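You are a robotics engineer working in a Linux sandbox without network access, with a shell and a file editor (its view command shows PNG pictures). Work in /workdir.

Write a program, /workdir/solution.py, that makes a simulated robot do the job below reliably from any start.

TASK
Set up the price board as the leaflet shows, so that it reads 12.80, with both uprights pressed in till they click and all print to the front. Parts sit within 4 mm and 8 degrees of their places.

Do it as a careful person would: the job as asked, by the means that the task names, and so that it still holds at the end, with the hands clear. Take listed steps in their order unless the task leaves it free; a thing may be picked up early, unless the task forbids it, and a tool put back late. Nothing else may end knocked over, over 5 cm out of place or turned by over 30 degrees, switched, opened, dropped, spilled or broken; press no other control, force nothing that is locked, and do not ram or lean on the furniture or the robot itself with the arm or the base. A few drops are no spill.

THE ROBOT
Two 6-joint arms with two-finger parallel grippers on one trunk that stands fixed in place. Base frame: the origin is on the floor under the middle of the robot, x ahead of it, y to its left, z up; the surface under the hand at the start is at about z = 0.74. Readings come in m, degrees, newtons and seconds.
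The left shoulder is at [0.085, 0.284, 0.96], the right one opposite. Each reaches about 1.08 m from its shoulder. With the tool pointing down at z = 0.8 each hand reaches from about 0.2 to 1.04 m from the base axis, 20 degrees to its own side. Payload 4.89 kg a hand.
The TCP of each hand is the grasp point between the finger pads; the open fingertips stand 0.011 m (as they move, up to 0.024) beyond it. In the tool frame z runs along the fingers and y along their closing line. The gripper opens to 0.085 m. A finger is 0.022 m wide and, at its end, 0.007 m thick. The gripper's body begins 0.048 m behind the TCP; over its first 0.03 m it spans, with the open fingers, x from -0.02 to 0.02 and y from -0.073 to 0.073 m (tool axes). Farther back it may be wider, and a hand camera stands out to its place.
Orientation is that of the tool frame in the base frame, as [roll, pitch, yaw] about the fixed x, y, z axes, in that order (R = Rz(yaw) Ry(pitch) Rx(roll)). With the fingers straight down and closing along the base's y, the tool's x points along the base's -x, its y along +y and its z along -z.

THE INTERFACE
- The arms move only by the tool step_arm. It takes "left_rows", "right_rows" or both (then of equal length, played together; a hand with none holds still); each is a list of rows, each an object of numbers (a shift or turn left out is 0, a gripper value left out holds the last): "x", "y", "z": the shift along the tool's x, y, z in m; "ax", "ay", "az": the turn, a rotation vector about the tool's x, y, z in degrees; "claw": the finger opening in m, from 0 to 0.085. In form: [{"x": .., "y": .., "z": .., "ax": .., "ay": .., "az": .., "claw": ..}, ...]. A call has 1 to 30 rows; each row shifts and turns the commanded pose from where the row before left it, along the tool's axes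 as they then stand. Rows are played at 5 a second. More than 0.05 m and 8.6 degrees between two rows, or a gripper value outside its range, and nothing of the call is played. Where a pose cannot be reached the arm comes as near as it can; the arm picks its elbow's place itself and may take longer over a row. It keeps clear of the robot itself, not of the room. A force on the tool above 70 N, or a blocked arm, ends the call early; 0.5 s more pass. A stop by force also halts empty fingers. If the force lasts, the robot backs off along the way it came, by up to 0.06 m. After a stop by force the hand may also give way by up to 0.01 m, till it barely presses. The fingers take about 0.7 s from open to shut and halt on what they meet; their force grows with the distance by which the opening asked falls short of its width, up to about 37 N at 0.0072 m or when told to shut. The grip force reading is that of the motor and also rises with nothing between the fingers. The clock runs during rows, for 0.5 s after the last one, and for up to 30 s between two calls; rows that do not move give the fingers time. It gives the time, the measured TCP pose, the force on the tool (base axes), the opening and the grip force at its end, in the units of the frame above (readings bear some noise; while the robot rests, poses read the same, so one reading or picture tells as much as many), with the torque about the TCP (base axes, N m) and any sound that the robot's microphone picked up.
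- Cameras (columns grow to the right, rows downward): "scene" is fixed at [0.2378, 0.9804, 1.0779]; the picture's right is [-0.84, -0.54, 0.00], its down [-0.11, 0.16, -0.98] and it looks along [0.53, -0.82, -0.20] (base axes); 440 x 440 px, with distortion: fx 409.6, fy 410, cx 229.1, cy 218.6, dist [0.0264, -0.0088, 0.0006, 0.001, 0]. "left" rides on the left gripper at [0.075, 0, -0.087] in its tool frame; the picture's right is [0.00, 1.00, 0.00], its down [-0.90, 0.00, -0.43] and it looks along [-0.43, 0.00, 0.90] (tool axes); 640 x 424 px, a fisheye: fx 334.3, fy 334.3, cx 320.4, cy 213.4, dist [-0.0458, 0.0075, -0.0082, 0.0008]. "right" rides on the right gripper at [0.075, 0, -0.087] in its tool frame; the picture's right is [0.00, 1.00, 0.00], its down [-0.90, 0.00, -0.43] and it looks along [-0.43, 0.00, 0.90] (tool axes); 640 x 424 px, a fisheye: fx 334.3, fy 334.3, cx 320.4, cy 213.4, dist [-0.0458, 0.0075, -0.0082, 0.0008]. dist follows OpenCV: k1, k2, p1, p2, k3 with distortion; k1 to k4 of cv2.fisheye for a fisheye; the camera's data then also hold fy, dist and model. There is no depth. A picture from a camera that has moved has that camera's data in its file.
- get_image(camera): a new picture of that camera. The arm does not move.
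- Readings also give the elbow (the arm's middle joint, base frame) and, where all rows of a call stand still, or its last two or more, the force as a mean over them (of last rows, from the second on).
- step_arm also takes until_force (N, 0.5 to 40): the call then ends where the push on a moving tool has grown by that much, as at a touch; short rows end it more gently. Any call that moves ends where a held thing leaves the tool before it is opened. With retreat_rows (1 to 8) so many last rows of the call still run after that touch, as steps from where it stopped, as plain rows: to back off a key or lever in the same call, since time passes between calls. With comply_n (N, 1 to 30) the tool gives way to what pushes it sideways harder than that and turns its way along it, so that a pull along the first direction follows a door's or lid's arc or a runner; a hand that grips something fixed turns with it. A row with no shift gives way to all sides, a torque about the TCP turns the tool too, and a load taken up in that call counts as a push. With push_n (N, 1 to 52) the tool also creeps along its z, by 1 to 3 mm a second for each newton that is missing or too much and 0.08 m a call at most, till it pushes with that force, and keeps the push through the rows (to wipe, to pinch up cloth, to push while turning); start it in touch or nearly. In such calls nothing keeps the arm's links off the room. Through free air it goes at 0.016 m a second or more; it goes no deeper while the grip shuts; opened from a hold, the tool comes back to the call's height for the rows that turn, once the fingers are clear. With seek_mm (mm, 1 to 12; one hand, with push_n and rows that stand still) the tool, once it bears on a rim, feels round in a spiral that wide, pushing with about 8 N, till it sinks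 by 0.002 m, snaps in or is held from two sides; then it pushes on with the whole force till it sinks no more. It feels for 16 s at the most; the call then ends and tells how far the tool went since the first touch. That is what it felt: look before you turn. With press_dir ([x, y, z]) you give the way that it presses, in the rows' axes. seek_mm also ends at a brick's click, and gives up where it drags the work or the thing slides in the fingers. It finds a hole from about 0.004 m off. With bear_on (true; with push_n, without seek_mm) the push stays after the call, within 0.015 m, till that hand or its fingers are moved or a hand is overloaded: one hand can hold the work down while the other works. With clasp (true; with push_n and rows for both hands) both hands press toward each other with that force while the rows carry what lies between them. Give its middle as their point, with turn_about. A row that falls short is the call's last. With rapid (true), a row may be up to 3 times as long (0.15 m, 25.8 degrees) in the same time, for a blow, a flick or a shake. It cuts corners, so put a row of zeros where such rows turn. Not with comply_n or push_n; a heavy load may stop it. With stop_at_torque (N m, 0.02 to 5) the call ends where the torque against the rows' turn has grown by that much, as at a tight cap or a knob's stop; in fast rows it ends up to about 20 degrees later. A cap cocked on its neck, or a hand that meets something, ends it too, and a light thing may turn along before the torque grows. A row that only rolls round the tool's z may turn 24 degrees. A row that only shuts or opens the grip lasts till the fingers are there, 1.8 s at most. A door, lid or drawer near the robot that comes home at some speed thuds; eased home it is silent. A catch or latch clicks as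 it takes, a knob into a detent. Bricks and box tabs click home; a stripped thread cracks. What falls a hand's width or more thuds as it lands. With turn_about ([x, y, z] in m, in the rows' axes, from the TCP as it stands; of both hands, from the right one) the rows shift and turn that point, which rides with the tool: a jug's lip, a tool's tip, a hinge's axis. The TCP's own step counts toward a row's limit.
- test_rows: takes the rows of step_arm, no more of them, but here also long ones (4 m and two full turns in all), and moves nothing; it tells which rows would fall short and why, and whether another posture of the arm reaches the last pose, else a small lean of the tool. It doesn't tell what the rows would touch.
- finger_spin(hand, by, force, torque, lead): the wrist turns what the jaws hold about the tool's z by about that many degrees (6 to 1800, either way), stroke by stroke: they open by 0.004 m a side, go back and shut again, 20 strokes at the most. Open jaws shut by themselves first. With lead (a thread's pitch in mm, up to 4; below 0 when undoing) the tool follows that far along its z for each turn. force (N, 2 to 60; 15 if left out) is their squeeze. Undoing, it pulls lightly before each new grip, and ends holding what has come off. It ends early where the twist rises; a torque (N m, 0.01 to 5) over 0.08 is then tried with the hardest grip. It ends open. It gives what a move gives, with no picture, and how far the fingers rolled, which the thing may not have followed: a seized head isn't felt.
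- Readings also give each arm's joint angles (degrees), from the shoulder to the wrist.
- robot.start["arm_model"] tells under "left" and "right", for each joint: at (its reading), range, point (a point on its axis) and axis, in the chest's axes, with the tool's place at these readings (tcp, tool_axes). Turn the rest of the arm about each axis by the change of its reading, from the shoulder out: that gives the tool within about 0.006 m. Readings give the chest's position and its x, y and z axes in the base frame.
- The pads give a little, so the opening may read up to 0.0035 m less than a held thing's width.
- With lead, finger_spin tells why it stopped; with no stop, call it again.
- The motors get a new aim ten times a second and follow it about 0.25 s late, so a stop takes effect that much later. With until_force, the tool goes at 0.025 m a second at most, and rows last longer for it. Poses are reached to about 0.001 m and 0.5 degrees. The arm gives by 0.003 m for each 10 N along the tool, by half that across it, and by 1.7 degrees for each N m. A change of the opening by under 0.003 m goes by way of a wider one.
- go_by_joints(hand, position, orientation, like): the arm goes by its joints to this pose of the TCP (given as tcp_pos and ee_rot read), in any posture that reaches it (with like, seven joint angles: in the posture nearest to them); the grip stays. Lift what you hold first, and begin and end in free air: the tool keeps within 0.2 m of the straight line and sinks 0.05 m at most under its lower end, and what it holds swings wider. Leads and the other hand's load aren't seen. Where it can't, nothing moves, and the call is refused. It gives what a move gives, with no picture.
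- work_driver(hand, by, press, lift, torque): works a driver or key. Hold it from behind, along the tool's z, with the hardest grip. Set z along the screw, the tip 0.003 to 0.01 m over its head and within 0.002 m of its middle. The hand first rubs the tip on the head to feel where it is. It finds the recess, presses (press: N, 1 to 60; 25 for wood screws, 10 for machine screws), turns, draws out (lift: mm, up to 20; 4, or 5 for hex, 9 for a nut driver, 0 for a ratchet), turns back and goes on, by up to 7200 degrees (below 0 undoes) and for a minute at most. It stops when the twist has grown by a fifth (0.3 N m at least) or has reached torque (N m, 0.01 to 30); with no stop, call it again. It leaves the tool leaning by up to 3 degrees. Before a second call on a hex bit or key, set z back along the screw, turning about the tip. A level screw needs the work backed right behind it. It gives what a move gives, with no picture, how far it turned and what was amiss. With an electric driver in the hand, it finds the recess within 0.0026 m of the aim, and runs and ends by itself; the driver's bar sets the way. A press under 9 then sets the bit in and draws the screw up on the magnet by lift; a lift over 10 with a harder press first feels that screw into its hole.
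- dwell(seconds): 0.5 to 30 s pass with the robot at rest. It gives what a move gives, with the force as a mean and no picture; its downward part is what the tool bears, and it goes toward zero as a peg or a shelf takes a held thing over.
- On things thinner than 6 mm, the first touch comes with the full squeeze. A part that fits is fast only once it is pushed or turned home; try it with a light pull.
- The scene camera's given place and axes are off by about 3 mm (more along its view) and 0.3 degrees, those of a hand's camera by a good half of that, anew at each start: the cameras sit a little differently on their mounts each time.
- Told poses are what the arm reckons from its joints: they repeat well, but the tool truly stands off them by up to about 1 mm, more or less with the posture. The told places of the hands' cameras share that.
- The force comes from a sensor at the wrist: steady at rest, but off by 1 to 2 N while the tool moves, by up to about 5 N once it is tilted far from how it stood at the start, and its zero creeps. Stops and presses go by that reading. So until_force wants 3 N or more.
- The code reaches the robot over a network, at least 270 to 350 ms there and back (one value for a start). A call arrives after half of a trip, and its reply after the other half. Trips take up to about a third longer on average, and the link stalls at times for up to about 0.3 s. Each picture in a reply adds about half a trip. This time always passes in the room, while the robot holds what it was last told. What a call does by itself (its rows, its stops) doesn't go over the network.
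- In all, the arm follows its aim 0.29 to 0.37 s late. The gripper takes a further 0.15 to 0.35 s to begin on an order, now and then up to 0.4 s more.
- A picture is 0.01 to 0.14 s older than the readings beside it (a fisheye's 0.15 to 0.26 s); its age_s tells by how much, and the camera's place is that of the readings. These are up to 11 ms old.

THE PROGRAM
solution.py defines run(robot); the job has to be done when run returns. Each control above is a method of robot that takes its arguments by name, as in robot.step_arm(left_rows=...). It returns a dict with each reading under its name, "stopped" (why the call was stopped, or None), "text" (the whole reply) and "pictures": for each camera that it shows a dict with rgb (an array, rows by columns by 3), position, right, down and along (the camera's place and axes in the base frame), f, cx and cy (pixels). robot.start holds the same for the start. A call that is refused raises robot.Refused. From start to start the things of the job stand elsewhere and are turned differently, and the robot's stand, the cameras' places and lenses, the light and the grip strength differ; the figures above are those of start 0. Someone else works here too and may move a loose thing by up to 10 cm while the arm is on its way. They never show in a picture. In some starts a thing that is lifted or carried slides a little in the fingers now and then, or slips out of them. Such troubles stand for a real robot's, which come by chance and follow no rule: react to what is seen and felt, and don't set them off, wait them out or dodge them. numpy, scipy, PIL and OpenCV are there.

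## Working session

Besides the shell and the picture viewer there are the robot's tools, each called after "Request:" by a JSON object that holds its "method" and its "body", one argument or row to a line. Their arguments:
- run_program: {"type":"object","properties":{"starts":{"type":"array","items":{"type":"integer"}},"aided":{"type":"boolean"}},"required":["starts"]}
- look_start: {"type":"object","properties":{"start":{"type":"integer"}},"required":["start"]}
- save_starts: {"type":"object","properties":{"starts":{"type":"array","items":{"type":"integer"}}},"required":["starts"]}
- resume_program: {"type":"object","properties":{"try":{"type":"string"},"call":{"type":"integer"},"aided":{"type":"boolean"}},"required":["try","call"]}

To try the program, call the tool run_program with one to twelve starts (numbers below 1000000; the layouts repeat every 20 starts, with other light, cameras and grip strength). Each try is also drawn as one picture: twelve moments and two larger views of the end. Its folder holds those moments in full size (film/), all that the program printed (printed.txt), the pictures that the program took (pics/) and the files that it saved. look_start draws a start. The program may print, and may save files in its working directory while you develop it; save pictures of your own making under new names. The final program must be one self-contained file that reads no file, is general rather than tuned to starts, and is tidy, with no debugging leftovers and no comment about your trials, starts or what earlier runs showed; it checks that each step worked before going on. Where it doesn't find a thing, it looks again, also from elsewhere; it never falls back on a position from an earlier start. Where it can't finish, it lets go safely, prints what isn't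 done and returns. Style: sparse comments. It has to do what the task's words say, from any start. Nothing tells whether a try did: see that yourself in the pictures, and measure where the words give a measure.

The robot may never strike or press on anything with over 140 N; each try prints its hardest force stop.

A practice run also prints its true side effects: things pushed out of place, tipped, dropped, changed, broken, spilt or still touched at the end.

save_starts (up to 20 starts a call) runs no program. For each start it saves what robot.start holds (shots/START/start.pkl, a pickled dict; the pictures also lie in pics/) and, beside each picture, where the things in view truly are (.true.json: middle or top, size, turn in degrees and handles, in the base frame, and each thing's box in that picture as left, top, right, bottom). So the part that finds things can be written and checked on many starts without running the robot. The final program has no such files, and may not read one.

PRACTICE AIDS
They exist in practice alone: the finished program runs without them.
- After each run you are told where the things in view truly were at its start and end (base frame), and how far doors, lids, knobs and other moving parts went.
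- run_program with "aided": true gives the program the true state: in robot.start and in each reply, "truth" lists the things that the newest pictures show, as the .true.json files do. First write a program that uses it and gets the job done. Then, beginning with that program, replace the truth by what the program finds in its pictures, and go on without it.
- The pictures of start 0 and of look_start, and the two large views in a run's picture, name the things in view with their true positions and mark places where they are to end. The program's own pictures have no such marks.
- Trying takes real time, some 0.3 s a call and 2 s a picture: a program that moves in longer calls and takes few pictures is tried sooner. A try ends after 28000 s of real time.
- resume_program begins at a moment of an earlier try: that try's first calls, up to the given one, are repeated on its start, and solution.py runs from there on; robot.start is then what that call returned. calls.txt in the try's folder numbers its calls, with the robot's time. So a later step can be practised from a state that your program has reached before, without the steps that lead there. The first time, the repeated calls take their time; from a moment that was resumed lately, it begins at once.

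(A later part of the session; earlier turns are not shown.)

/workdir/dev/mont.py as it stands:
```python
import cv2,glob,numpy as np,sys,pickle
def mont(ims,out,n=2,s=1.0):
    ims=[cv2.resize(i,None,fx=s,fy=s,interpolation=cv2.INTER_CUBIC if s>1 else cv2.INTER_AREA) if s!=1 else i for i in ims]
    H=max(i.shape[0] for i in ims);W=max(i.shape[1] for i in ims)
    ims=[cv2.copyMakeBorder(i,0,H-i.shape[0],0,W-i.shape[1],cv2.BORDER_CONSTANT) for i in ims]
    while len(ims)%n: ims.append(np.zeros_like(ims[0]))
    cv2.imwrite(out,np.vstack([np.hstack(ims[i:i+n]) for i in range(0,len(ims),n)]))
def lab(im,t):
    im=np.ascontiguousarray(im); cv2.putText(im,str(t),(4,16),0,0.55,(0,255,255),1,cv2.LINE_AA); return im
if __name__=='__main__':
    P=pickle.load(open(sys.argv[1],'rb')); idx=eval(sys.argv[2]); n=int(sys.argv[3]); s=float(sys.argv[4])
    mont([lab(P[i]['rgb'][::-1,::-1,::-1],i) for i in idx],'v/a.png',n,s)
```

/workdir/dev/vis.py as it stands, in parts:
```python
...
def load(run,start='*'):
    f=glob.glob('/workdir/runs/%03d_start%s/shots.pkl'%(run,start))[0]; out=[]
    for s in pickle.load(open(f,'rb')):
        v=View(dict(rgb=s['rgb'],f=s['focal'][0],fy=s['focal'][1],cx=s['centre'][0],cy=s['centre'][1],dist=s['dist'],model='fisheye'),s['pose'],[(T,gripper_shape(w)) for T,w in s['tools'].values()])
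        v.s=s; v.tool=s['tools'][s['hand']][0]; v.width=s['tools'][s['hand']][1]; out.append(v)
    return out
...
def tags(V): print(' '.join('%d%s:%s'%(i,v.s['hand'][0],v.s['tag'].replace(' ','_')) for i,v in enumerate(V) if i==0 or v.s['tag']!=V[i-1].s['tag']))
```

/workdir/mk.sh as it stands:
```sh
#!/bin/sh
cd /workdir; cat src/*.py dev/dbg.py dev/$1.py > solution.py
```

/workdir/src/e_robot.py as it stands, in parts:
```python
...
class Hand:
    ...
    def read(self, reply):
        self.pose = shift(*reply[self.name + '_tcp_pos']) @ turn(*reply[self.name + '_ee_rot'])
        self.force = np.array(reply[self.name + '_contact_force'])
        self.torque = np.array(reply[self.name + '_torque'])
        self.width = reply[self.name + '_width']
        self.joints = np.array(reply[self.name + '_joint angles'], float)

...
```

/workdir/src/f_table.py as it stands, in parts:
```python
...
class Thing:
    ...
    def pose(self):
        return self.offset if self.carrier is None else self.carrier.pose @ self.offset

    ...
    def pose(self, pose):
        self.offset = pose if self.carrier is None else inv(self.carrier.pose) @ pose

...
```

```bash
cd /workdir && cat src/j_fit.py dev/dbg.py dev/e8.py dev/fake.py
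```

```text
# ---------------------------------------------------------------- fitting the parts

PRICE = '1280'
SEAT = 16
UPRIGHT_TOP = SEAT + 200
HOVER, HIGH_HOVER = 12, 45


@dataclasses.dataclass
class Fitting:
    """Where a part goes (mm, in the base's frame), and from where that is watched: (bearing, rise, distance)."""
    part: Thing
    seat: tuple
    mouth: float
    eyes: list
    mates: list = ()
    clicks: bool = False
    clicked: bool = False

    @property
    def depth(self):
        return self.mouth - self.seat[2]


class Fitter:
    def __init__(self, table):
        self.table, self.rig = table, table.rig
        self.finder = Finder(table)
        self.handler = Handler(table, self.finder)

    def learn_prints(self, rack, hand):
        """Notes the print of the plates in a rack."""
        table = self.table
        for bearing in (0, 15, -15):
            view = table.overlook(hand, apply(rack.pose, (0, -0.03, 0.04)), (bearing,), 0.2)
            if view is not None and table.confirm(rack, [view]):
                for part in table.on(rack):
                    if part.shape not in MARKS:
                        width, thickness, height = part.shape.size / MM
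                        low = 30 if part is table.star else 16 * (rack is table.figure_rack)
                        points = face_points((0, -thickness / 2, (low + height) / 2), (width - 6, 0, height - low - 6))
                        points = points[part.shape.distance(points) < MM]
                        points = points[view.clear(apply(part.pose, points), table.solids(but=[part]))]
                        part.marks = [Mark(points, np.array([0, -1, 0]), shades(view, apply(part.pose, points)))]
                return
            table.locate(rack, hand)
        raise Trouble(f'the {rack.name} could not be seen from near')

    def read_tiles(self):
        """The tiles by their figures."""
        tiles = self.table.tiles
        lines = [np.vstack([np.linspace(a, b, 30) for stroke in strokes for a, b in zip(stroke, stroke[1:])])
                 for strokes in STROKES.values()]
        scores = np.array([[np.corrcoef(np.exp(-cdist(mark.points[:, ::2] / MM, line).min(1) ** 2 / 12), -mark.shades[:, 1])[0, 1]
                            for mark in (tile.marks[0] for tile in tiles)] for line in lines])
        order = linear_sum_assignment(-scores)[1]
        if scores[range(len(lines)), order].min() < 0.5:
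            raise Trouble('the figures could not be read')
        for figure, i in zip(STROKES, order):
            tiles[i].name = f'tile {figure}'
        return {figure: tiles[i] for figure, i in zip(STROKES, order)}

    def fittings(self):
        """The leaflet's steps, in their order."""
        table, tiles = self.table, self.read_tiles()
        low, side = [(25, 25, 230), (40, 30, 230), (10, 20, 250)], [(75, 25, 265), (90, 28, 280), (60, 25, 300)]
        front, near = [(12, 15, 270), (25, 20, 270), (0, 25, 270)], [(20, 22, 230), (35, 25, 230), (5, 25, 250)]
        row = zip([tiles[figure] for figure in PRICE] + [table.unit], SLOTS)
        return [Fitting(tile, (x, STRIP_Y, SEAT), STRIP_TOP, low) for tile, x in row][::-1] \
            + [Fitting(upright, (x, SOCKET_Y, SEAT), SOCKET_TOP, side, clicks=True)
               for upright, x in zip(table.uprights, (SOCKET_X, -SOCKET_X))] \
            + [Fitting(part, (0, SOCKET_Y, z), UPRIGHT_TOP, front, table.uprights)
               for part, z in ((table.name_panel, 84), (table.offer_panel, 158), (table.rail, UPRIGHT_TOP - 16))] \
            + [Fitting(table.star, (0, SOCKET_Y, UPRIGHT_TOP - 10), UPRIGHT_TOP + 6, near, [table.rail])]

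    def seat(self, job):
        """Where the part is to end, going by the parts that it fits into."""
        pose = self.table.base.pose @ at(*job.seat)
        if len(job.mates) == 2:
            ends = sorted(apply(inv(pose), [apply(mate.pose, (0, 0, 0.195)) for mate in job.mates]).tolist())
            middle, way = np.mean(ends, axis=0), np.subtract(ends[1], ends[0])
            return pose @ planar(*middle[:2], np.arctan2(way[1], way[0]) / DEG, 0)
        if job.mates:
            x, y, yaw = flat(inv(pose) @ job.mates[0].pose)
            return pose @ planar(x, y, wrap(yaw, 180), 0)
        return pose

    def twin(self, job, hand, grip):
        """The part's turn about its height, if it has no front, that makes this grip easiest at the seat."""
        ways = [turn()] + [turn(z=180)] * (job.part.shape in MARKS)
        return min(ways, key=lambda way: strain(hand, self.seat(job) @ way @ grip.pose))

    def merit(self, job, hand, grip):
        """The cost of fitting the part with this grip, and a function that checks that it can be done."""
        if job.part.sightings is not None or grip.width > 2 * job.part.shape.size.min():
            return np.inf, None
        tool = self.seat(job) @ self.twin(job, hand, grip) @ grip.pose
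        path = [tool, tool @ at(z=-STANDOFF), tool, at(z=job.depth + HIGH_HOVER) @ tool]
        return strain(hand, tool), lambda: self.table.passable(hand, path, 0.001, width=grip.width + 0.014, but=[job.part], arms=False)

    def serves(self, job, hand, grip):
        cost, check = self.merit(job, hand, grip)
        return cost < HANDOVER_COST + 1 and check()

    def watch(self, job, hand, grip=None, choice=0):
        """Brings the other hand's camera to where it sees the part go in, out of the way of a hand with this grip."""
        table, observer = self.table, self.rig.other(hand)
        target = apply(table.base.pose, np.multiply((*job.seat[:2], job.mouth), MM))
        tools = [] if grip is None else [self.seat(job) @ at(z=z) @ self.twin(job, hand, grip) @ grip.pose for z in (0, job.depth + HIGH_HOVER)]
        states = [(tool, hand.reaches(tool)) for tool in tools]
        eyes = job.eyes[choice % len(job.eyes):] + job.eyes[:choice % len(job.eyes)]
        for bearing, rise, distance in eyes + lattice((50, 75, 100, 0), (25, 40), (280, 340)):
            bearing = bearing * hand.side + yaw_of(table.base.pose) - FACING
            eye = target + turn(y=rise, z=bearing)[:3, :3] @ (-distance * MM, 0, 0)
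            goal = self.rig.viewpoint(observer, eye, target + 0.03 * UP, bearing)
            joints, clear = observer.reaches(goal), True
            for tool, posture in states:
                with hand.supposing(tool, posture):
                    clear = clear and joints is not None and table.room(observer, goal, joints, OPEN) > 0.012 \
                        and not gripper_shape(grip.width).hides(apply(inv(tool), eye), apply(inv(tool), [target]))[0]
            if clear and apart(goal, observer.aim)[0] < 0.01:
                return True
            observer.claw = OPEN
            way = clear and table.route(observer, goal)
            if way and not self.rig.go(observer, *way):
                return True
        return False

    def sight(self, job, wide=True):
        """Measures the part and what it goes into with both cameras. Tells whether all of them were made out."""
        table, part = self.table, job.part
        views = [self.rig.look(hand) for hand in self.rig.hands]
        others = {mate: Body(mate.shape, mate.pose, (1.5, 1.5, 0.7, 0.5, 0.5, 0.7), reach=6) for mate in job.mates}
        others[table.base] = Body(BASE, table.base.pose, (3, 3, 0.5, 0.1, 0.1, 1))
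        if self.handler.holder(part):
            bodies = self.handler.measure_held(part, views, others, wide)[0]
        else:
            results = [{**{thing: copy.copy(body) for thing, body in others.items()}, part: Body(part.shape, pose, (2,) * 6, reach=6)}
                       for pose in (self.seat(job), part.pose)]
            for bodies in results:
                table.measure(views, bodies)
            bodies = max(results, key=lambda bodies: bodies[part].seen * bodies[part].match)
        if min(bodies[thing].match for thing in [part] + list(job.mates or [table.base])) < 0.42:
            return False
        for thing, body in bodies.items():
            if body.match >= 0.42:
                thing.pose = body.pose
        return True

    def offset(self, job):
        """The part's bottom corners from the seat's: the greatest way aside, and the heights of its two ends, in mm."""
        half = job.part.shape.size[0] / 2
        ends = np.array([(-half, 0, 0), (half, 0, 0)])
        off = (apply(inv(self.seat(job)) @ job.part.pose, ends) - ends) / MM
        return np.linalg.norm(off[:, :2], axis=1).max(), off[:, 2]

    def engaged(self, job):
        aside, heights = self.offset(job)
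        return aside < 4.5 and heights.max() < job.depth - 4 and apart(self.seat(job), job.part.pose)[1] < 9

    def bring(self, job, height, force):
        """Moves the held part to this height over its seat. Tells whether something stopped it."""
        hand = job.part.carrier
        goal = self.seat(job) @ at(z=height) @ inv(job.part.offset) @ hand.lag()
        return self.rig.go(hand, goal, step=0.005, spin=2, until_force=force)

    def insert(self, job, attempt):
        """Carries the held part to its seat, lets it in and lets go. It stays in the hand if that fails."""
        table, rig, handler, part = self.table, self.rig, self.handler, job.part
        hand = part.carrier
        self.watch(job, hand, handler.hold_on(part), attempt)
        part.offset = part.offset @ self.twin(job, hand, handler.hold_on(part))
        table.travel(hand, self.seat(job) @ at(z=job.depth + HIGH_HOVER) @ inv(part.offset))
        if not self.sight(job):
            handler.sight_held(part)
            if not table.confirm(table.base, [rig.look(rig.other(hand))]):
                table.locate(table.base, rig.other(hand))
            return
        if not self.serves(job, hand, handler.hold_on(part)):
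            return
        for _ in range(3):
            if self.bring(job, job.depth + HOVER, 8):
                rig.go(hand, at(z=20) @ hand.aim)
            if self.sight(job) and self.offset(job)[0] < 2.5 and np.abs(self.offset(job)[1] - job.depth - HOVER).max() < 4:
                break
        else:
            return
        rig.clicked = False
        stopped = self.bring(job, job.depth + 4, 8) or self.bring(job, job.depth - 11, 10)
        if not (stopped or len(job.mates) == 2) or self.sight(job) and self.engaged(job):
            if stopped:
                rig.go(hand, at(z=-self.offset(job)[1].max() - 5) @ hand.aim, step=0.003, until_force=12)
            else:
                self.bring(job, -5, 10)
            if job.clicks and not rig.clicked:
                rig.go(hand, at(z=-12) @ hand.aim, step=0.003, until_force=20)
            job.clicked = rig.clicked
            rig.go(hand, at(z=max(hand.force[2], 0) * 0.3) @ hand.aim, settle=1)
            handler.release(part, table.base)
        else:
            rig.go(hand, at(z=30) @ hand.aim, step=0.01)

    def press(self, job, hand):
        """Presses on the part's top with the shut fingers, at its higher end."""
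        table, rig, part = self.table, self.rig, job.part
        heights = self.offset(job)[1]
        x = np.clip((heights[1] - heights[0]) * 30, -80, 80) * (len(job.mates) == 2)
        for yaw in (180, 0, 90, -90):
            top = apply(part.pose, (x * MM, 0, part.shape.bounds[1, 2]))
            tool = shift(*top) @ turn(z=yaw_of(table.base.pose) + yaw) @ DOWN @ shift(z=-tip_depth(0))
            path = [at(z=z) @ tool for z in (-heights.max(), 20)]
            if table.passable(hand, path, 0.001, width=0.0, but=[part]):
                table.travel(hand, path[1], 0.0)
                rig.clicked = False
                rig.go(hand, at(z=-heights.max() - 12) @ tool, step=0.003, until_force=25 if job.clicks else 14)
                job.clicked |= rig.clicked
                rig.go(hand, at(z=40) @ tool)
                return

    def finish(self, job, hand):
        """Looks at the part that was let go, and presses it home if need be. Tells whether it sits."""
        part = job.part
        for presses in range(3):
            seen = self.sight(job) or self.watch(job, hand, None, presses + 1) and self.sight(job)
            if not seen or not self.engaged(job):
                break
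            if self.offset(job)[1].max() < 2.2 and (job.clicked or not job.clicks or presses):
                return True
            self.press(job, hand)
        part.pass_to(None)
        part.lost = True
        return False

    def fit_part(self, job):
        handler, part = self.handler, job.part
        merit, problem = functools.partial(self.merit, job), 'it did not go in'
        self.finder.remember(part)
        for attempt in range(12):
            try:
                if part.lost:
                    self.finder.seek(part, [self.seat(job)])
                    handler.recognise(part)
                if not handler.holder(part):
                    handler.take(part, merit, lambda hand, grip: self.serves(job, hand, grip) and self.watch(job, hand, grip))
                if handler.holder(part) and part.sightings is not None:
                    handler.inspect(part)
                hand = handler.holder(part)
                if hand and not self.serves(job, hand, handler.hold_on(part)):
                    handler.hand_over(part, merit)
                elif hand:
                    self.insert(job, attempt)
                    if not handler.holder(part) and self.finish(job, hand):
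                        return
            except Dropped:
                handler.lose(part)
            except Trouble as trouble:
                problem = trouble
        raise Trouble(f'the {part.name} is not fitted: {problem}')

    def clear_rail(self):
        """Lays the top rail on the frame rack, out of the base's way."""
        table, handler, rail = self.table, self.handler, self.table.rail
        home = table.frame_rack.pose @ at(*RAIL_HOME) @ shift(*RAIL.middle)

        def place():
            swing = turn(z=wrap(yaw_of(home) - yaw_of(rail.pose), 180))
            return shift(*home[:3, 3]) @ swing @ shift(*-apply(rail.pose, RAIL.middle)) @ rail.pose

        def merit(hand, grip):
            tool = place() @ grip.pose
            return 0, lambda: table.passable(hand, [at(z=z) @ tool for z in (3, 50)], 0.001, width=0.04, but=[rail], arms=False)

        self.finder.remember(rail)
        for _ in range(6):
            try:
                if not handler.holder(rail):
                    handler.take(rail, merit)
                if handler.holder(rail):
                    handler.lay(rail, place())
                    if not rail.fallen:
                        return table.locate(rail, self.rig.right)
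                    return self.finder.seek(rail)
            except Dropped:
                handler.lose(rail)
                self.finder.seek(rail)
        raise Trouble('the top rail could not be moved out of the way')

    def misplaced(self, jobs):
        """Looks at the whole board from the front. Gives the parts that are not seen in their places."""
        table, rig = self.table, self.rig
        target, facing = apply(table.base.pose, (0, 0, 0.12)), yaw_of(table.base.pose) - FACING
        table.arrange({hand: rig.viewpoint(hand, target + turn(y=25, z=facing - 35 * hand.side)[:3, :3] @ (-0.38, 0, 0),
                                           target + 0.03 * UP, facing - 35 * hand.side) for hand in rig.hands})
        bodies = {job.part: Body(job.part.shape, job.part.pose, (1.5,) * 6, reach=4) for job in jobs}
        bodies[table.base] = Body(BASE, table.base.pose, (3, 3, 0.5, 0.1, 0.1, 1))
        table.measure([rig.look(hand) for hand in rig.hands], bodies)
        table.base.pose = bodies[table.base].pose
        for job in jobs:
            job.part.pose = bodies[job.part].pose
        return [job.part for job in jobs
                if bodies[job.part].match < 0.3 or apart(job.part.pose, table.base.pose @ at(*job.seat))[0] > 0.004]

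    def let_go(self):
        """Lays whatever is still held on the table behind the board, and takes the hands away."""
        table = self.table
        for part in [part for hand in self.rig.hands for part in table.on(hand)]:
            way = table.middle() + (0.18, 0, 0) - apply(part.pose, part.shape.middle)
            way[2] = table.z - apply(part.pose, part.shape.skin)[:, 2].min()
            try:
                table.park(self.rig.other(part.carrier))
                self.handler.lay(part, shift(*way) @ part.pose)
            except Dropped:
                self.handler.lose(part)
        table.arrange({hand: table.parking(hand) for hand in self.rig.hands})

import pickle, time as _time, traceback
np.set_printoptions(precision=1,suppress=True,linewidth=200)
SHOTS=[]; CASES=[]; G={}
def log(*a): print('%4d'%G['rig'].reply['time'] if 'rig' in G else '',*a)
def d6(A,B): return untwist(inv(A)@B)/np.repeat([MM,DEG],3)
def wrapm(cls,name):
    def deco(f):
        old=getattr(cls,name); setattr(cls,name,lambda self,*a,**k:f(old,self,*a,**k))
    return deco
@wrapm(Table,'__init__')
def _(old,self,rig): old(self,rig); G['rig']=rig; G['table']=self
@wrapm(Rig,'look')
def _(old,self,hand,*a,**k):
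    v=old(self,hand,*a,**k); t=G['table']; v.no=len(SHOTS)
    for th in self.reply.get('truth',{}).get('things',[]) if isinstance(self.reply.get('truth'),dict) else self.reply.get('truth',[]): G.setdefault('truth',{}).setdefault(th['name'],[]).append((len(SHOTS),th))
    SHOTS.append(dict(hand=hand.name,rgb=v.rgb.astype(np.uint8),focal=v.focal,centre=v.centre,dist=v.dist,pose=v.pose.copy(),mend=hand.mend.copy(),
       tools={h.name:(h.pose.copy(),h.width) for h in self.hands},joints={h.name:h.joints for h in self.hands},t=self.reply['time'],tag=G.get('tag',''),edge=t.edge,
       things=[(x.name,x.pose if x in t.known() else None,getattr(x.carrier,'name',None)) for x in t.things]))
    return v
@wrapm(Rig,'take')
def _(old,self,reply):
    old(self,reply)
    ex=[l.split('; the commanded')[0] for l in reply['text'].split('\n') if not l.startswith(('left','right','chest','time','truth')) and l.strip() and 'as much as was asked' not in l and 'picture' not in l.lower()]
    if ex: log('!!',' | '.join(ex)[:160],[(h.pose[:3,3]/MM).round().tolist()+[round(h.width/MM,1)] for h in self.hands])
def _tinit(self,*a): Exception.__init__(self,*a); log('TROUBLE',*a)
Trouble.__init__=_tinit
@wrapm(Table,'measure')
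def _(old,self,views,bodies,*a,**k):
    r=old(self,views,bodies,*a,**k); G.setdefault('meas',[]).append((bodies,[getattr(v,'no',-1) for v in views])); return r
def meas(): 
    s=' / '.join(' '.join('%s %.2f/%d'%(t.name[:4],b.match,b.seen) for t,b in bs.items()) for bs,_ in G['meas']); return '#%s '%G['meas'][-1][1][0]+s
@wrapm(Fitter,'sight')
def _(old,self,job,*a,**k):
    G['meas']=[]; p=job.part.pose; G['tag']='sight '+job.part.name; r=old(self,job,*a,**k)
    log('  sight',r,meas(),'moved',d6(p,job.part.pose),'at',d6(self.seat(job),job.part.pose)); return r
@wrapm(Handler,'sight_held')
def _(old,self,part):
    G['meas']=[]; p=part.pose; G['tag']='held '+part.name; old(self,part); log('  held',meas(),d6(p,part.pose))
@wrapm(Fitter,'bring')
def _(old,self,job,h,f):
    r=old(self,job,h,f)
    if r or h<0: log('  bring',h,bool(r),d6(self.seat(job),job.part.pose),job.part.carrier.force)
    return r
@wrapm(Fitter,'fit_part')
def _(old,self,job):
    G['tag']='ref '+job.part.name; G['job']=job; log('PART',job.part.name); old(self,job)
@wrapm(Fitter,'press')
def _(old,self,job,hand): log('  PRESS',self.offset(job)); old(self,job,hand)
@wrapm(Fitter,'misplaced')
def _(old,self,jobs):
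    G['meas']=[]; G['tag']='final'; r=old(self,jobs); log('final',meas()); log([round(apart(j.part.pose,self.table.base.pose@at(*j.seat))[0]/MM,1) for j in jobs]); return r
@wrapm(Handler,'close_on')
def _(old,self,hand,part,grip):
    G['tag']='take '+part.name; r=old(self,hand,part,grip); g=grip.pose
    log('  close',r,hand.name,'w %.1f/%.1f'%(hand.width/MM,grip.width/MM),'feels'*grip.feels,'c',g[:3,1].round(),'d',g[:3,2],g[:3,3]/MM,'world',hand.pose[:3,2],'off',d6(part.pose@g,hand.pose)[:3] if r else '',hand.force); return r
@wrapm(Handler,'meet')
def _(old,self,part,visits):
    t0=_time.process_time(); r=old(self,part,visits); log('  meet',len(visits),r,[(h.pose[:3,3]/MM,h.pose[:3,2]) for h in self.rig.hands],'%.0fs'%(_time.process_time()-t0)); return r
@wrapm(Handler,'recognise')
def _(old,self,part):
    sc=[[likeness(m,v,p@w) for m in part.marks for v,p in part.sightings] for w in turnings(part.shape)]
    r=old(self,part); log('  recognise',len(r),[[round(float(s),2) for s in row if s is not None] for row in sc]); return r
@wrapm(Finder,'seek')
def _(old,self,part,*a):
    G['tag']='seek '+part.name; case=dict(name=part.name,index=self.table.things.index(part),first=len(SHOTS),before=[v.no for v in self.before],vacated=self.vacated[0],likely=list(a[0]) if a else [],marks=[(m.points,m.normal,m.shades) for m in part.marks],tries=[])
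    CASES.append(case); t0=_time.process_time(); old(self,part,*a); case['pose']=part.pose
    log('  found',apply(part.pose,part.shape.middle)/MM,'up',part.pose[2,:3].round(2).tolist(),'%.0fs'%(_time.process_time()-t0))
@wrapm(Finder,'pin_down')
def _(old,self,part,views,region,poses):
    G['meas']=[]; r=old(self,part,views,region,poses); CASES[-1]['tries'].append(([v.no for v in views],poses,r[0].pose)); log('  pin',meas(),'region %.2f %.2f'%(region(poses[:1])[0],region(r[0].pose[None])[0]),apply(r[0].pose,part.shape.middle)/MM); return r
@wrapm(BaseMover,'step')
def _(old,self): log('base',flat(self.base.pose)*[1000,1000,1]); old(self)
def dump(): pickle.dump(SHOTS,open('shots.pkl','wb')); pickle.dump(dict(cases=CASES,truth=G.get('truth')),open('cases.pkl','wb'))
_run=run
def run(robot):
    try: _run(robot)
    except Exception: print(traceback.format_exc()[-900:])
    dump(); log('cpu %.0f'%_time.process_time())
    print((' '*100+'\n')*22)
def _run(robot):
    g=Rig(robot); t=Table(g); t.survey(); h=g.right
    log(flat(t.rail.pose)*[1000,1000,1])
    for k,(lean,roll) in enumerate([(45,0),(35,90),(20,0)]):
        top=apply(t.rail.pose,(0.02,0,0.022))
        tool=shift(*top)@turn(y=-lean)@DOWN@turn(z=roll)@shift(z=-tip_depth(0))
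        if h.reaches(at(z=40)@tool) is None: log('no reach',lean); continue
        t.travel(h,at(z=40)@tool,0.0)
        g.go(h,at(z=-5)@tool,step=0.004,until_force=5); log('touch',h.pose[:3,3]/MM,h.force)
        g.go(h,at(z=-2)@h.aim); log('press',h.force)
        g.go(h,at(x=-15)@h.aim,step=0.005); log('drag',h.force)
        g.go(h,at(x=-15)@h.aim,step=0.005); log('drag',h.force)
        g.go(h,at(z=40,x=-30)@h.aim)
        t.locate(t.rail,h); log(flat(t.rail.pose)*[1000,1000,1])
# kinematic stand-in for the robot: planning checks without running the simulator
exec(open('/workdir/dev/vis.py').read())
import time
class FakeRobot:
    def __init__(s,n): s.start=pickle.load(open(f'/workdir/shots/{n%20}/start.pkl','rb'))
def world(n):
    rig=Rig(FakeRobot(n)); t=Table(rig); tr=truth(n)
    t.base.pose=tpose(tr['price board base'][0]); t.figure_rack.pose=tpose(tr['figure rack'][0]); t.rail.pose=tpose(tr['top rail'][0])
    if 'frame rack' in tr: t.frame_rack.pose=tpose(tr['frame rack'][0])
    else:
        P=tpose(tr['name panel'][0])@at(0,-30,-8) if 'name panel' in tr else tpose(tr['offer panel'][0])@at(0,45,-8); t.frame_rack.pose=P
    t.edge=min(t.figure_rack.pose[0,3],t.frame_rack.pose[0,3])-0.2
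    def play(paths,**o):
        for h,p in paths.items():
            j=h.joints
            for T in p:
                j=h.solve(T,j)
                if j is None: raise Exception('unreachable')
            h.joints=j; h.pose=h.aim=p[-1]; h.width=h.claw
            rig.rows=getattr(rig,'rows',0)+len(p)
    rig.play=play; rig.look=lambda h:None; t.confirm=lambda *a:True
    return rig,t
```

```bash
cd /workdir && ./mk.sh e7 && cat dev/vis.py
```

```text
import sys,pickle,json,glob,os
sys.path.insert(0,'/workdir/dev')
from mont import mont,lab
for _f in sorted(glob.glob('/workdir/src/*.py')): exec(compile(open(_f).read(),_f,'exec'))
np.set_printoptions(precision=2,suppress=True,linewidth=170)
MOUNT0=shift(0.075,0,-0.0878); MOUNT0[:3,:3]=np.array([[0,1,0],[-0.9027,0,-0.4302],[-0.4302,0,0.9027]]).T
def mkview(p,width=0.085):
    T=camera_pose(p); tool=T@inv(MOUNT0)
    if 'read' in p:
        h=min(['left','right'],key=lambda h:np.linalg.norm(p['read'][h+'_tcp_pos']-tool[:3,3])); width=p['read'][h+'_width']
    return View(p,screens=[(tool,gripper_shape(width))])
def draw(view,bodies,s=2,crop=None,g=0.7,flip=True,dots=True):
    im=(255*(view.rgb[:,:,::-1]/255)**g).astype(np.uint8); im=cv2.resize(im,None,fx=s,fy=s,interpolation=cv2.INTER_CUBIC)
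    solids=[(b.pose,b.shape) for b in bodies]; al=[]
    for b in bodies:
        if not len(b.shape.edges): continue
        t=Trace(view,b,solids,3)
        if not t.size: continue
        f,w=t.peaks(1.0); al.append(t.uv)
        for uv,n,ff,ww in zip(t.uv,t.normal,f,w):
            d=np.array([n[1],-n[0]])*2
            P=lambda q:tuple(np.round(((q+0.5)*s-0.5)*16).astype(int))
            cv2.line(im,P(uv-d),P(uv+d),(0,255,0) if abs(ff)<1 and ww>0.3 else (255,0,255),1,cv2.LINE_AA,4)
    if crop is True and al:
        al=np.vstack(al); crop=[max(0,al[:,0].min()-15),max(0,al[:,1].min()-15),al[:,0].max()+15,al[:,1].max()+15]
    if crop is not None and crop is not True: im=im[int(crop[1]*s):int(crop[3]*s),int(crop[0]*s):int(crop[2]*s)]
    return np.ascontiguousarray(im[::-1,::-1]) if flip and view.fisheye else im
def truth(s):
    th={}
    for c in ['scene','left','right']:
        for t in json.load(open(f'/workdir/shots/{s%20}/pics/000_{c}.true.json'))['things']:
            th[(t['name'],tuple(t['centre']))]=t
    out={}
    for k,t in th.items(): out.setdefault(k[0],[]).append(t)
    return out
def tpose(t): return planar(t['centre'][0],t['centre'][1],t['yaw'],t['foot_top_z'][0])
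def ortho(view,T,ur,vr,res=0.25,g=0.7,step=10):
    U,V=np.meshgrid(np.arange(ur[0],ur[1],res),np.arange(vr[1],vr[0],-res))
    im=view.sample(view.project(apply(T,np.stack([U,V,0*U],-1)*MM)))[:,:,::-1]
    im=np.ascontiguousarray((255*np.clip(im/255,0,1)**g).astype(np.uint8))
    for u in np.arange(np.ceil(ur[0]/step),ur[1]/step)*step:
        x=int(round((u-ur[0])/res)); cv2.line(im,(x,0),(x,8),(0,255,0)); cv2.putText(im,'%d'%u,(x-10,20),0,0.35,(0,255,0))
    for v in np.arange(np.ceil(vr[0]/step),vr[1]/step)*step:
        y=int(round((vr[1]-v)/res)); cv2.line(im,(0,y),(8,y),(0,255,0)); cv2.putText(im,'%d'%v,(10,y+4),0,0.35,(0,255,0))
    return im
from scipy.optimize import least_squares
def fitdims(build,D,free,groups,laps=3,extra=[],cam=(1.0,0.15),tie=True):
    """groups: list of (views, pose). Fits dims, poses and cameras."""
    D=dict(D); groups=[[v,T] for v,T in groups]
    for lap in range(laps):
        sh=build(D); obs=[]
        for gi,g in enumerate(groups):
            b=Body(sh,g[1],(3,3,0.01,0.01,0.01,1),reach=8 if lap==0 else 2); 
            for v in g[0]:
                if not hasattr(v,'p0'): v.p0=v.pose
                v.pose=v.p0 if lap==0 else v.pose
            fit(g[0],[b],cam); g[1]=b.pose
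            for v in g[0]:
                t=Trace(v,b,[(b.pose,sh)],4)
                if not t.size: continue
                f,w=t.peaks(2.0 if lap==0 else 1.2); obs.append((gi,v,t,f,w))
        def un(x):
            d=dict(D); d.update(zip(free,x[:len(free)])); return d
        n=len(free)
        def res(x):
            s=build(un(x)); r=[]
            for k,(gi,v,t,f,w) in enumerate(obs):
                P=s.edges[t.edge,0]*(1-t.along[:,None])+s.edges[t.edge,1]*t.along[:,None]
                c=x[n+6*k:n+6*k+6]; Tc=v.pose@twist(c*np.repeat([MM,DEG],3))
                r.append(np.sqrt(w)*(((v.project(apply(groups[gi][1],P),Tc)-t.uv)*t.normal).sum(1)-f))
                r.append(0.3*untwist(inv(v.p0)@Tc)/np.repeat([cam[0]*MM,cam[1]*DEG],3))
            return np.concatenate(r+[(x[:n]-[D[k] for k in free])*0.05])
        x=least_squares(res,np.r_[[D[k] for k in free],np.zeros(6*len(obs))],loss='soft_l1',f_scale=0.3,max_nfev=15).x
        D=un(x)
        for k,o in enumerate(obs): o[1].pose=o[1].pose@twist(x[n+6*k:n+6*k+6]*np.repeat([MM,DEG],3))
        r=res(x); print('lap',lap,'med',np.median(np.abs(r[r!=0])).round(3))
    print({k:round(float(D[k]),2) for k in free})
    return D,groups
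def load(run,start='*'):
    f=glob.glob('/workdir/runs/%03d_start%s/shots.pkl'%(run,start))[0]; out=[]
    for s in pickle.load(open(f,'rb')):
        v=View(dict(rgb=s['rgb'],f=s['focal'][0],fy=s['focal'][1],cx=s['centre'][0],cy=s['centre'][1],dist=s['dist'],model='fisheye'),s['pose'],[(T,gripper_shape(w)) for T,w in s['tools'].values()])
        v.s=s; v.tool=s['tools'][s['hand']][0]; v.width=s['tools'][s['hand']][1]; out.append(v)
    return out
def sheet(V,idx,n=3,s=1,g=0.8):
    mont([lab((255*(V[i].rgb[::-1,::-1,::-1]/255)**g).astype(np.uint8),'%d %s'%(i,V[i].s['tag'])) for i in idx],'/workdir/v/a.png',n,s)
def tags(V): print(' '.join('%d%s:%s'%(i,v.s['hand'][0],v.s['tag'].replace(' ','_')) for i,v in enumerate(V) if i==0 or v.s['tag']!=V[i-1].s['tag']))
```

Request:
{"method": "run_program", "body": {
  "starts": [0,1]
}}

```text
start 0: the program ran to its end; ended at 93 s after 43 calls; force stops 0; side effects: sign unit is still touched; picture: runs/011_start0/film.png
truly, at the start (base frame, m): price board base middle [0.795, -0.011, 0.764], turned 158.0 degrees; figure one tile middle [0.584, 0.272, 0.783], turned -90.0 degrees; figure two tile middle [0.674, 0.338, 0.783], turned -90.0 degrees; figure eight tile middle [0.583, 0.404, 0.783], turned -90.0 degrees; figure zero tile middle [0.673, 0.404, 0.783], turned -90.0 degrees; unit tile middle [0.764, 0.272, 0.783], turned -90.0 degrees; name panel middle [0.73, -0.275, 0.785], turned -90.0 degrees; offer panel middle [0.655, -0.275, 0.768], turned -90.0 degrees; top rail middle [0.592, -0.275, 0.759], turned -90.0 degrees; star flash middle [0.763, 0.338, 0.795], turned -90.0 degrees; grooved upright middle [0.807, -0.225, 0.85], turned -90.0 degrees; grooved upright middle [0.807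, -0.325, 0.85], turned -90.0 degrees; figure seven tile middle [0.584, 0.338, 0.783], turned -90.0 degrees; figure four tile middle [0.674, 0.272, 0.783], turned -90.0 degrees; figure rack middle [0.694, 0.338, 0.752], turned -90.0 degrees; frame rack middle [0.7, -0.275, 0.757], turned -90.0 degrees
truly, at the end (base frame, m): price board base middle [0.677, 0.044, 0.764], turned -91.0 degrees; figure one tile middle [0.584, 0.272, 0.783], turned -90.0 degrees; figure two tile middle [0.674, 0.338, 0.783], turned -90.0 degrees; figure eight tile middle [0.583, 0.404, 0.783], turned -90.0 degrees; figure zero tile middle [0.673, 0.404, 0.783], turned -90.0 degrees; unit tile middle [0.764, 0.272, 0.783], turned -90.0 degrees; name panel middle [0.73, -0.275, 0.785], turned -90.0 degrees; offer panel middle [0.655, -0.275, 0.768], turned -90.0 degrees; top rail middle [0.592, -0.275, 0.759], turned -90.0 degrees; star flash middle [0.763, 0.338, 0.795], turned -90.0 degrees; grooved upright middle [0.807, -0.225, 0.85], turned -90.0 degrees; grooved upright middle [0.807, -0.325, 0.85], turned -90.0 degrees; figure four tile middle [0.674, 0.272, 0.783], turned -90.0 degrees; figure rack middle [0.694, 0.338, 0.752], turned -90.0 degrees; figure seven tile middle [0.584, 0.338, 0.783], turned -90.0 degrees; price board leaflet middle [1.0, 0.39, 0.873], turned -90.0 degrees
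[:3,3]/MM,'world',hand.pose[:3,2],'off',d6(part.pose@g,hand.pose)[:3] if r else '',hand.force); return r
                                                                          ~~~~~~~^~~~~~~~~~~
TypeError: can't multiply sequence by non-int of type 'numpy.bool'

  93 cpu 7

start 1: the program ran to its end; ended at 90 s after 42 calls; force stops 0; side effects: sign unit is still touched; picture: runs/011_start1/film.png
truly, at the start (base frame, m): price board base middle [0.765, -0.013, 0.764], turned -28.0 degrees; figure one tile middle [0.636, 0.238, 0.783], turned -98.0 degrees; figure two tile middle [0.734, 0.291, 0.783], turned -98.0 degrees; figure eight tile middle [0.654, 0.369, 0.783], turned -98.0 degrees; figure zero tile middle [0.743, 0.357, 0.783], turned -98.0 degrees; unit tile middle [0.814, 0.214, 0.783], turned -98.0 degrees; name panel middle [0.819, -0.327, 0.785], turned -83.0 degrees; offer panel middle [0.744, -0.336, 0.768], turned -83.0 degrees; top rail middle [0.682, -0.343, 0.759], turned -83.0 degrees; star flash middle [0.823, 0.279, 0.795], turned -98.0 degrees; grooved upright middle [0.889, -0.268, 0.85], turned -83.0 degrees; grooved upright middle [0.901, -0.367, 0.85], turned -83.0 degrees; figure seven tile middle [0.645, 0.303, 0.783], turned -98.0 degrees; figure four tile middle [0.725, 0.226, 0.783], turned -98.0 degrees; figure rack middle [0.754, 0.289, 0.752], turned -98.0 degrees; frame rack middle [0.789, -0.33, 0.757], turned -83.0 degrees
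truly, at the end (base frame, m): price board base middle [0.706, -0.011, 0.764], turned -89.0 degrees; figure one tile middle [0.636, 0.238, 0.783], turned -98.0 degrees; figure two tile middle [0.734, 0.291, 0.783], turned -98.0 degrees; figure eight tile middle [0.654, 0.369, 0.783], turned -98.0 degrees; figure zero tile middle [0.743, 0.357, 0.783], turned -98.0 degrees; unit tile middle [0.814, 0.214, 0.783], turned -98.0 degrees; name panel middle [0.819, -0.327, 0.785], turned -83.0 degrees; offer panel middle [0.744, -0.336, 0.768], turned -83.0 degrees; top rail middle [0.682, -0.343, 0.759], turned -83.0 degrees; star flash middle [0.823, 0.279, 0.795], turned -98.0 degrees; grooved upright middle [0.889, -0.268, 0.85], turned -83.0 degrees; grooved upright middle [0.901, -0.367, 0.85], turned -83.0 degrees; figure four tile middle [0.725, 0.226, 0.783], turned -98.0 degrees; figure rack middle [0.754, 0.289, 0.752], turned -98.0 degrees; figure seven tile middle [0.645, 0.303, 0.783], turned -98.0 degrees; price board leaflet middle [1.116, 0.228, 0.873], turned -86.0 degrees
[:3,3]/MM,'world',hand.pose[:3,2],'off',d6(part.pose@g,hand.pose)[:3] if r else '',hand.force); return r
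                                                                          ~~~~~~~^~~~~~~~~~~
TypeError: can't multiply sequence by non-int of type 'numpy.bool'

  90 cpu 7
```

```bash
cd /workdir && sed -i "s/'feels'\*grip.feels/'feels'*int(grip.feels)/" dev/dbg.py && ./mk.sh e7
```

```text
(no output)
```

Request:
{"method": "run_program", "body": {
  "starts": [0,1]
}}

```text
start 0: the program ran to its end; ended at 56 s after 27 calls; force stops 0; side effects: none; picture: runs/012_start0/film.png
truly, at the start (base frame, m): price board base middle [0.795, -0.011, 0.764], turned 158.0 degrees; figure one tile middle [0.584, 0.272, 0.783], turned -90.0 degrees; figure two tile middle [0.674, 0.338, 0.783], turned -90.0 degrees; figure eight tile middle [0.583, 0.404, 0.783], turned -90.0 degrees; figure zero tile middle [0.673, 0.404, 0.783], turned -90.0 degrees; unit tile middle [0.764, 0.272, 0.783], turned -90.0 degrees; name panel middle [0.73, -0.275, 0.785], turned -90.0 degrees; offer panel middle [0.655, -0.275, 0.768], turned -90.0 degrees; top rail middle [0.592, -0.275, 0.759], turned -90.0 degrees; star flash middle [0.763, 0.338, 0.795], turned -90.0 degrees; grooved upright middle [0.807, -0.225, 0.85], turned -90.0 degrees; grooved upright middle [0.807, -0.325, 0.85], turned -90.0 degrees; figure seven tile middle [0.584, 0.338, 0.783], turned -90.0 degrees; figure four tile middle [0.674, 0.272, 0.783], turned -90.0 degrees; figure rack middle [0.694, 0.338, 0.752], turned -90.0 degrees; frame rack middle [0.7, -0.275, 0.757], turned -90.0 degrees
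truly, at the end (base frame, m): price board base middle [0.674, 0.043, 0.764], turned -91.0 degrees; figure one tile middle [0.584, 0.272, 0.783], turned -90.0 degrees; figure two tile middle [0.674, 0.338, 0.783], turned -90.0 degrees; figure eight tile middle [0.583, 0.404, 0.783], turned -90.0 degrees; figure zero tile middle [0.673, 0.404, 0.783], turned -90.0 degrees; unit tile middle [0.764, 0.272, 0.783], turned -90.0 degrees; name panel middle [0.73, -0.275, 0.785], turned -90.0 degrees; offer panel middle [0.655, -0.275, 0.768], turned -90.0 degrees; top rail middle [0.592, -0.275, 0.759], turned -90.0 degrees; star flash middle [0.763, 0.338, 0.795], turned -90.0 degrees; figure seven tile middle [0.584, 0.338, 0.783], turned -90.0 degrees; figure four tile middle [0.674, 0.272, 0.783], turned -90.0 degrees; figure rack middle [0.694, 0.338, 0.752], turned -90.0 degrees; frame rack middle [0.7, -0.275, 0.757], turned -90.0 degrees; price board leaflet middle [1.0, 0.39, 0.873], turned -90.0 degrees
solution.py", line 396, in sample
    out = cv2.remap(image, grid, None, cv2.INTER_CUBIC, borderMode=cv2.BORDER_REPLICATE)
cv2.error: OpenCV(4.12.0) /io/opencv/modules/imgproc/src/imgwarp.cpp:1703: error: (-215:Assertion failed) !_map1.empty() in function 'remap'


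  54 cpu 5

start 1: the program ran to its end; ended at 70 s after 32 calls; force stops 0; side effects: none; picture: runs/012_start1/film.png
truly, at the start (base frame, m): price board base middle [0.765, -0.013, 0.764], turned -28.0 degrees; figure one tile middle [0.636, 0.238, 0.783], turned -98.0 degrees; figure two tile middle [0.734, 0.291, 0.783], turned -98.0 degrees; figure eight tile middle [0.654, 0.369, 0.783], turned -98.0 degrees; figure zero tile middle [0.743, 0.357, 0.783], turned -98.0 degrees; unit tile middle [0.814, 0.214, 0.783], turned -98.0 degrees; name panel middle [0.819, -0.327, 0.785], turned -83.0 degrees; offer panel middle [0.744, -0.336, 0.768], turned -83.0 degrees; top rail middle [0.682, -0.343, 0.759], turned -83.0 degrees; star flash middle [0.823, 0.279, 0.795], turned -98.0 degrees; grooved upright middle [0.889, -0.268, 0.85], turned -83.0 degrees; grooved upright middle [0.901, -0.367, 0.85], turned -83.0 degrees; figure seven tile middle [0.645, 0.303, 0.783], turned -98.0 degrees; figure four tile middle [0.725, 0.226, 0.783], turned -98.0 degrees; figure rack middle [0.754, 0.289, 0.752], turned -98.0 degrees; frame rack middle [0.789, -0.33, 0.757], turned -83.0 degrees
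truly, at the end (base frame, m): price board base middle [0.705, -0.006, 0.764], turned -89.0 degrees; figure one tile middle [0.636, 0.238, 0.783], turned -98.0 degrees; figure two tile middle [0.734, 0.291, 0.783], turned -98.0 degrees; figure eight tile middle [0.654, 0.369, 0.783], turned -98.0 degrees; figure zero tile middle [0.743, 0.357, 0.783], turned -98.0 degrees; unit tile middle [0.814, 0.214, 0.783], turned -98.0 degrees; name panel middle [0.819, -0.327, 0.785], turned -83.0 degrees; offer panel middle [0.744, -0.336, 0.768], turned -83.0 degrees; top rail middle [0.682, -0.343, 0.759], turned -83.0 degrees; star flash middle [0.823, 0.279, 0.795], turned -98.0 degrees; grooved upright middle [0.889, -0.268, 0.85], turned -83.0 degrees; grooved upright middle [0.901, -0.367, 0.85], turned -83.0 degrees; figure seven tile middle [0.645, 0.303, 0.783], turned -98.0 degrees; figure four tile middle [0.725, 0.226, 0.783], turned -98.0 degrees; figure rack middle [0.754, 0.289, 0.752], turned -98.0 degrees; frame rack middle [0.789, -0.33, 0.757], turned -83.0 degrees
solution.py", line 396, in sample
    out = cv2.remap(image, grid, None, cv2.INTER_CUBIC, borderMode=cv2.BORDER_REPLICATE)
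cv2.error: OpenCV(4.12.0) /io/opencv/modules/imgproc/src/imgwarp.cpp:1703: error: (-215:Assertion failed) !_map1.empty() in function 'remap'


  69 cpu 6
```

```bash
cd /workdir; for d in runs/012*; do echo == $d; grep -v '^ *$' $d/printed.txt | cut -c1-230; done
```

```text
== runs/012_start0
   6 base [795.4 -10.9 158.5]
  29 base [675.6  43.5 158.7]
 2215, in run
    try: _run(robot)
         ~~~~^^^^^^^
  File "solution.py", line 2123, in run
    fitter.learn_prints(table.figure_rack, table.rig.left)
    ~~~~~~~~~~~~~~~~~~~^^^^^^^^^^^^^^^^^^^^^^^^^^^^^^^^^^^
  File "solution.py", line 1829, in learn_prints
    part.marks = [Mark(points, np.array([0, -1, 0]), shades(view, apply(part.pose, points)))]
                                                     ~~~~~~^^^^^^^^^^^^^^^^^^^^^^^^^^^^^^^^
  File "solution.py", line 830, in shades
    return np.log(np.maximum(view.sample(view.project(points)), 0) + 15)
                             ~~~~~~~~~~~^^^^^^^^^^^^^^^^^^^^^^
  File "solution.py", line 396, in sample
    out = cv2.remap(image, grid, None, cv2.INTER_CUBIC, borderMode=cv2.BORDER_REPLICATE)
cv2.error: OpenCV(4.12.0) /io/opencv/modules/imgproc/src/imgwarp.cpp:1703: error: (-215:Assertion failed) !_map1.empty() in function 'remap'
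  54 cpu 5
== runs/012_start1
   5 base [764.6 -12.6 -28.2]
  21 base [763.3  39.2 -35.3]
  44 base [704.7  -5.9 -35.3]
 2215, in run
    try: _run(robot)
         ~~~~^^^^^^^
  File "solution.py", line 2123, in run
    fitter.learn_prints(table.figure_rack, table.rig.left)
    ~~~~~~~~~~~~~~~~~~~^^^^^^^^^^^^^^^^^^^^^^^^^^^^^^^^^^^
  File "solution.py", line 1829, in learn_prints
    part.marks = [Mark(points, np.array([0, -1, 0]), shades(view, apply(part.pose, points)))]
                                                     ~~~~~~^^^^^^^^^^^^^^^^^^^^^^^^^^^^^^^^
  File "solution.py", line 830, in shades
    return np.log(np.maximum(view.sample(view.project(points)), 0) + 15)
                             ~~~~~~~~~~~^^^^^^^^^^^^^^^^^^^^^^
  File "solution.py", line 396, in sample
    out = cv2.remap(image, grid, None, cv2.INTER_CUBIC, borderMode=cv2.BORDER_REPLICATE)
cv2.error: OpenCV(4.12.0) /io/opencv/modules/imgproc/src/imgwarp.cpp:1703: error: (-215:Assertion failed) !_map1.empty() in function 'remap'
  69 cpu 6
```

```bash
cd /workdir && cat > /tmp/b.py <<'E'
exec(open('/workdir/dev/vis.py').read())
V=load(12,0); tags(V); print(len(V))
V2=load(11,0); tags(V2)
mont([lab((255*(v.rgb[::-1,::-1,::-1]/255)**0.8).astype(np.uint8),'%s'%v.s['tag']) for v in [V[-2],V[-1]]+V2[-8:-4]],'/workdir/v/a.png',3,0.8)
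print([ (v.pose[:3,3]) for v in V[-2:]])
E
python3 /tmp/b.py; grep -v '^ *$' runs/011_start0/printed.txt | cut -c1-200 | head -20
```

```text
0l:
11
0l: 12l:ref_unit_tile
[array([0.7 , 0.  , 0.91]), array([0.48, 0.34, 0.98])]
   6 base [795.3 -10.9 158.5]
  29 base [677.3  44.1 159.3]
  61 PART unit tile
 self.watch(job, hand, grip))
    ~~~~~~~~~~~~^^^^^^^^^^^^^^^^^^^^^^^^^^^^^^^^^^^^^^^^^^^^^^^^^^^^^^^^^^^^^^^^^^^^^^^^^^^^^^^^^^^^^^^^^^^^^^
  File "solution.py", line 1659, in take
    if self.close_on(hand, part, grip):
       ~~~~~~~~~~~~~^^^^^^^^^^^^^^^^^^
  File "solution.py", line 2147, in <lambda>
    old=getattr(cls,name); setattr(cls,name,lambda self,*a,**k:f(old,self,*a,**k))
                                                               ~^^^^^^^^^^^^^^^^^
  File "solution.py", line 2194, in _
    log('  close',r,hand.name,'w %.1f/%.1f'%(hand.width/MM,grip.width/MM),'feels'*grip.feels,'c',g[:3,1].round(),'d',g[:3,2],g[:3,3]/MM,'world',hand.pose[:3,2],'off',d6(part.pose@g,hand.pose)[:3] if r
                                                                          ~~~~~~~^~~~~~~~~~~
TypeError: can't multiply sequence by non-int of type 'numpy.bool'
  93 cpu 7
```

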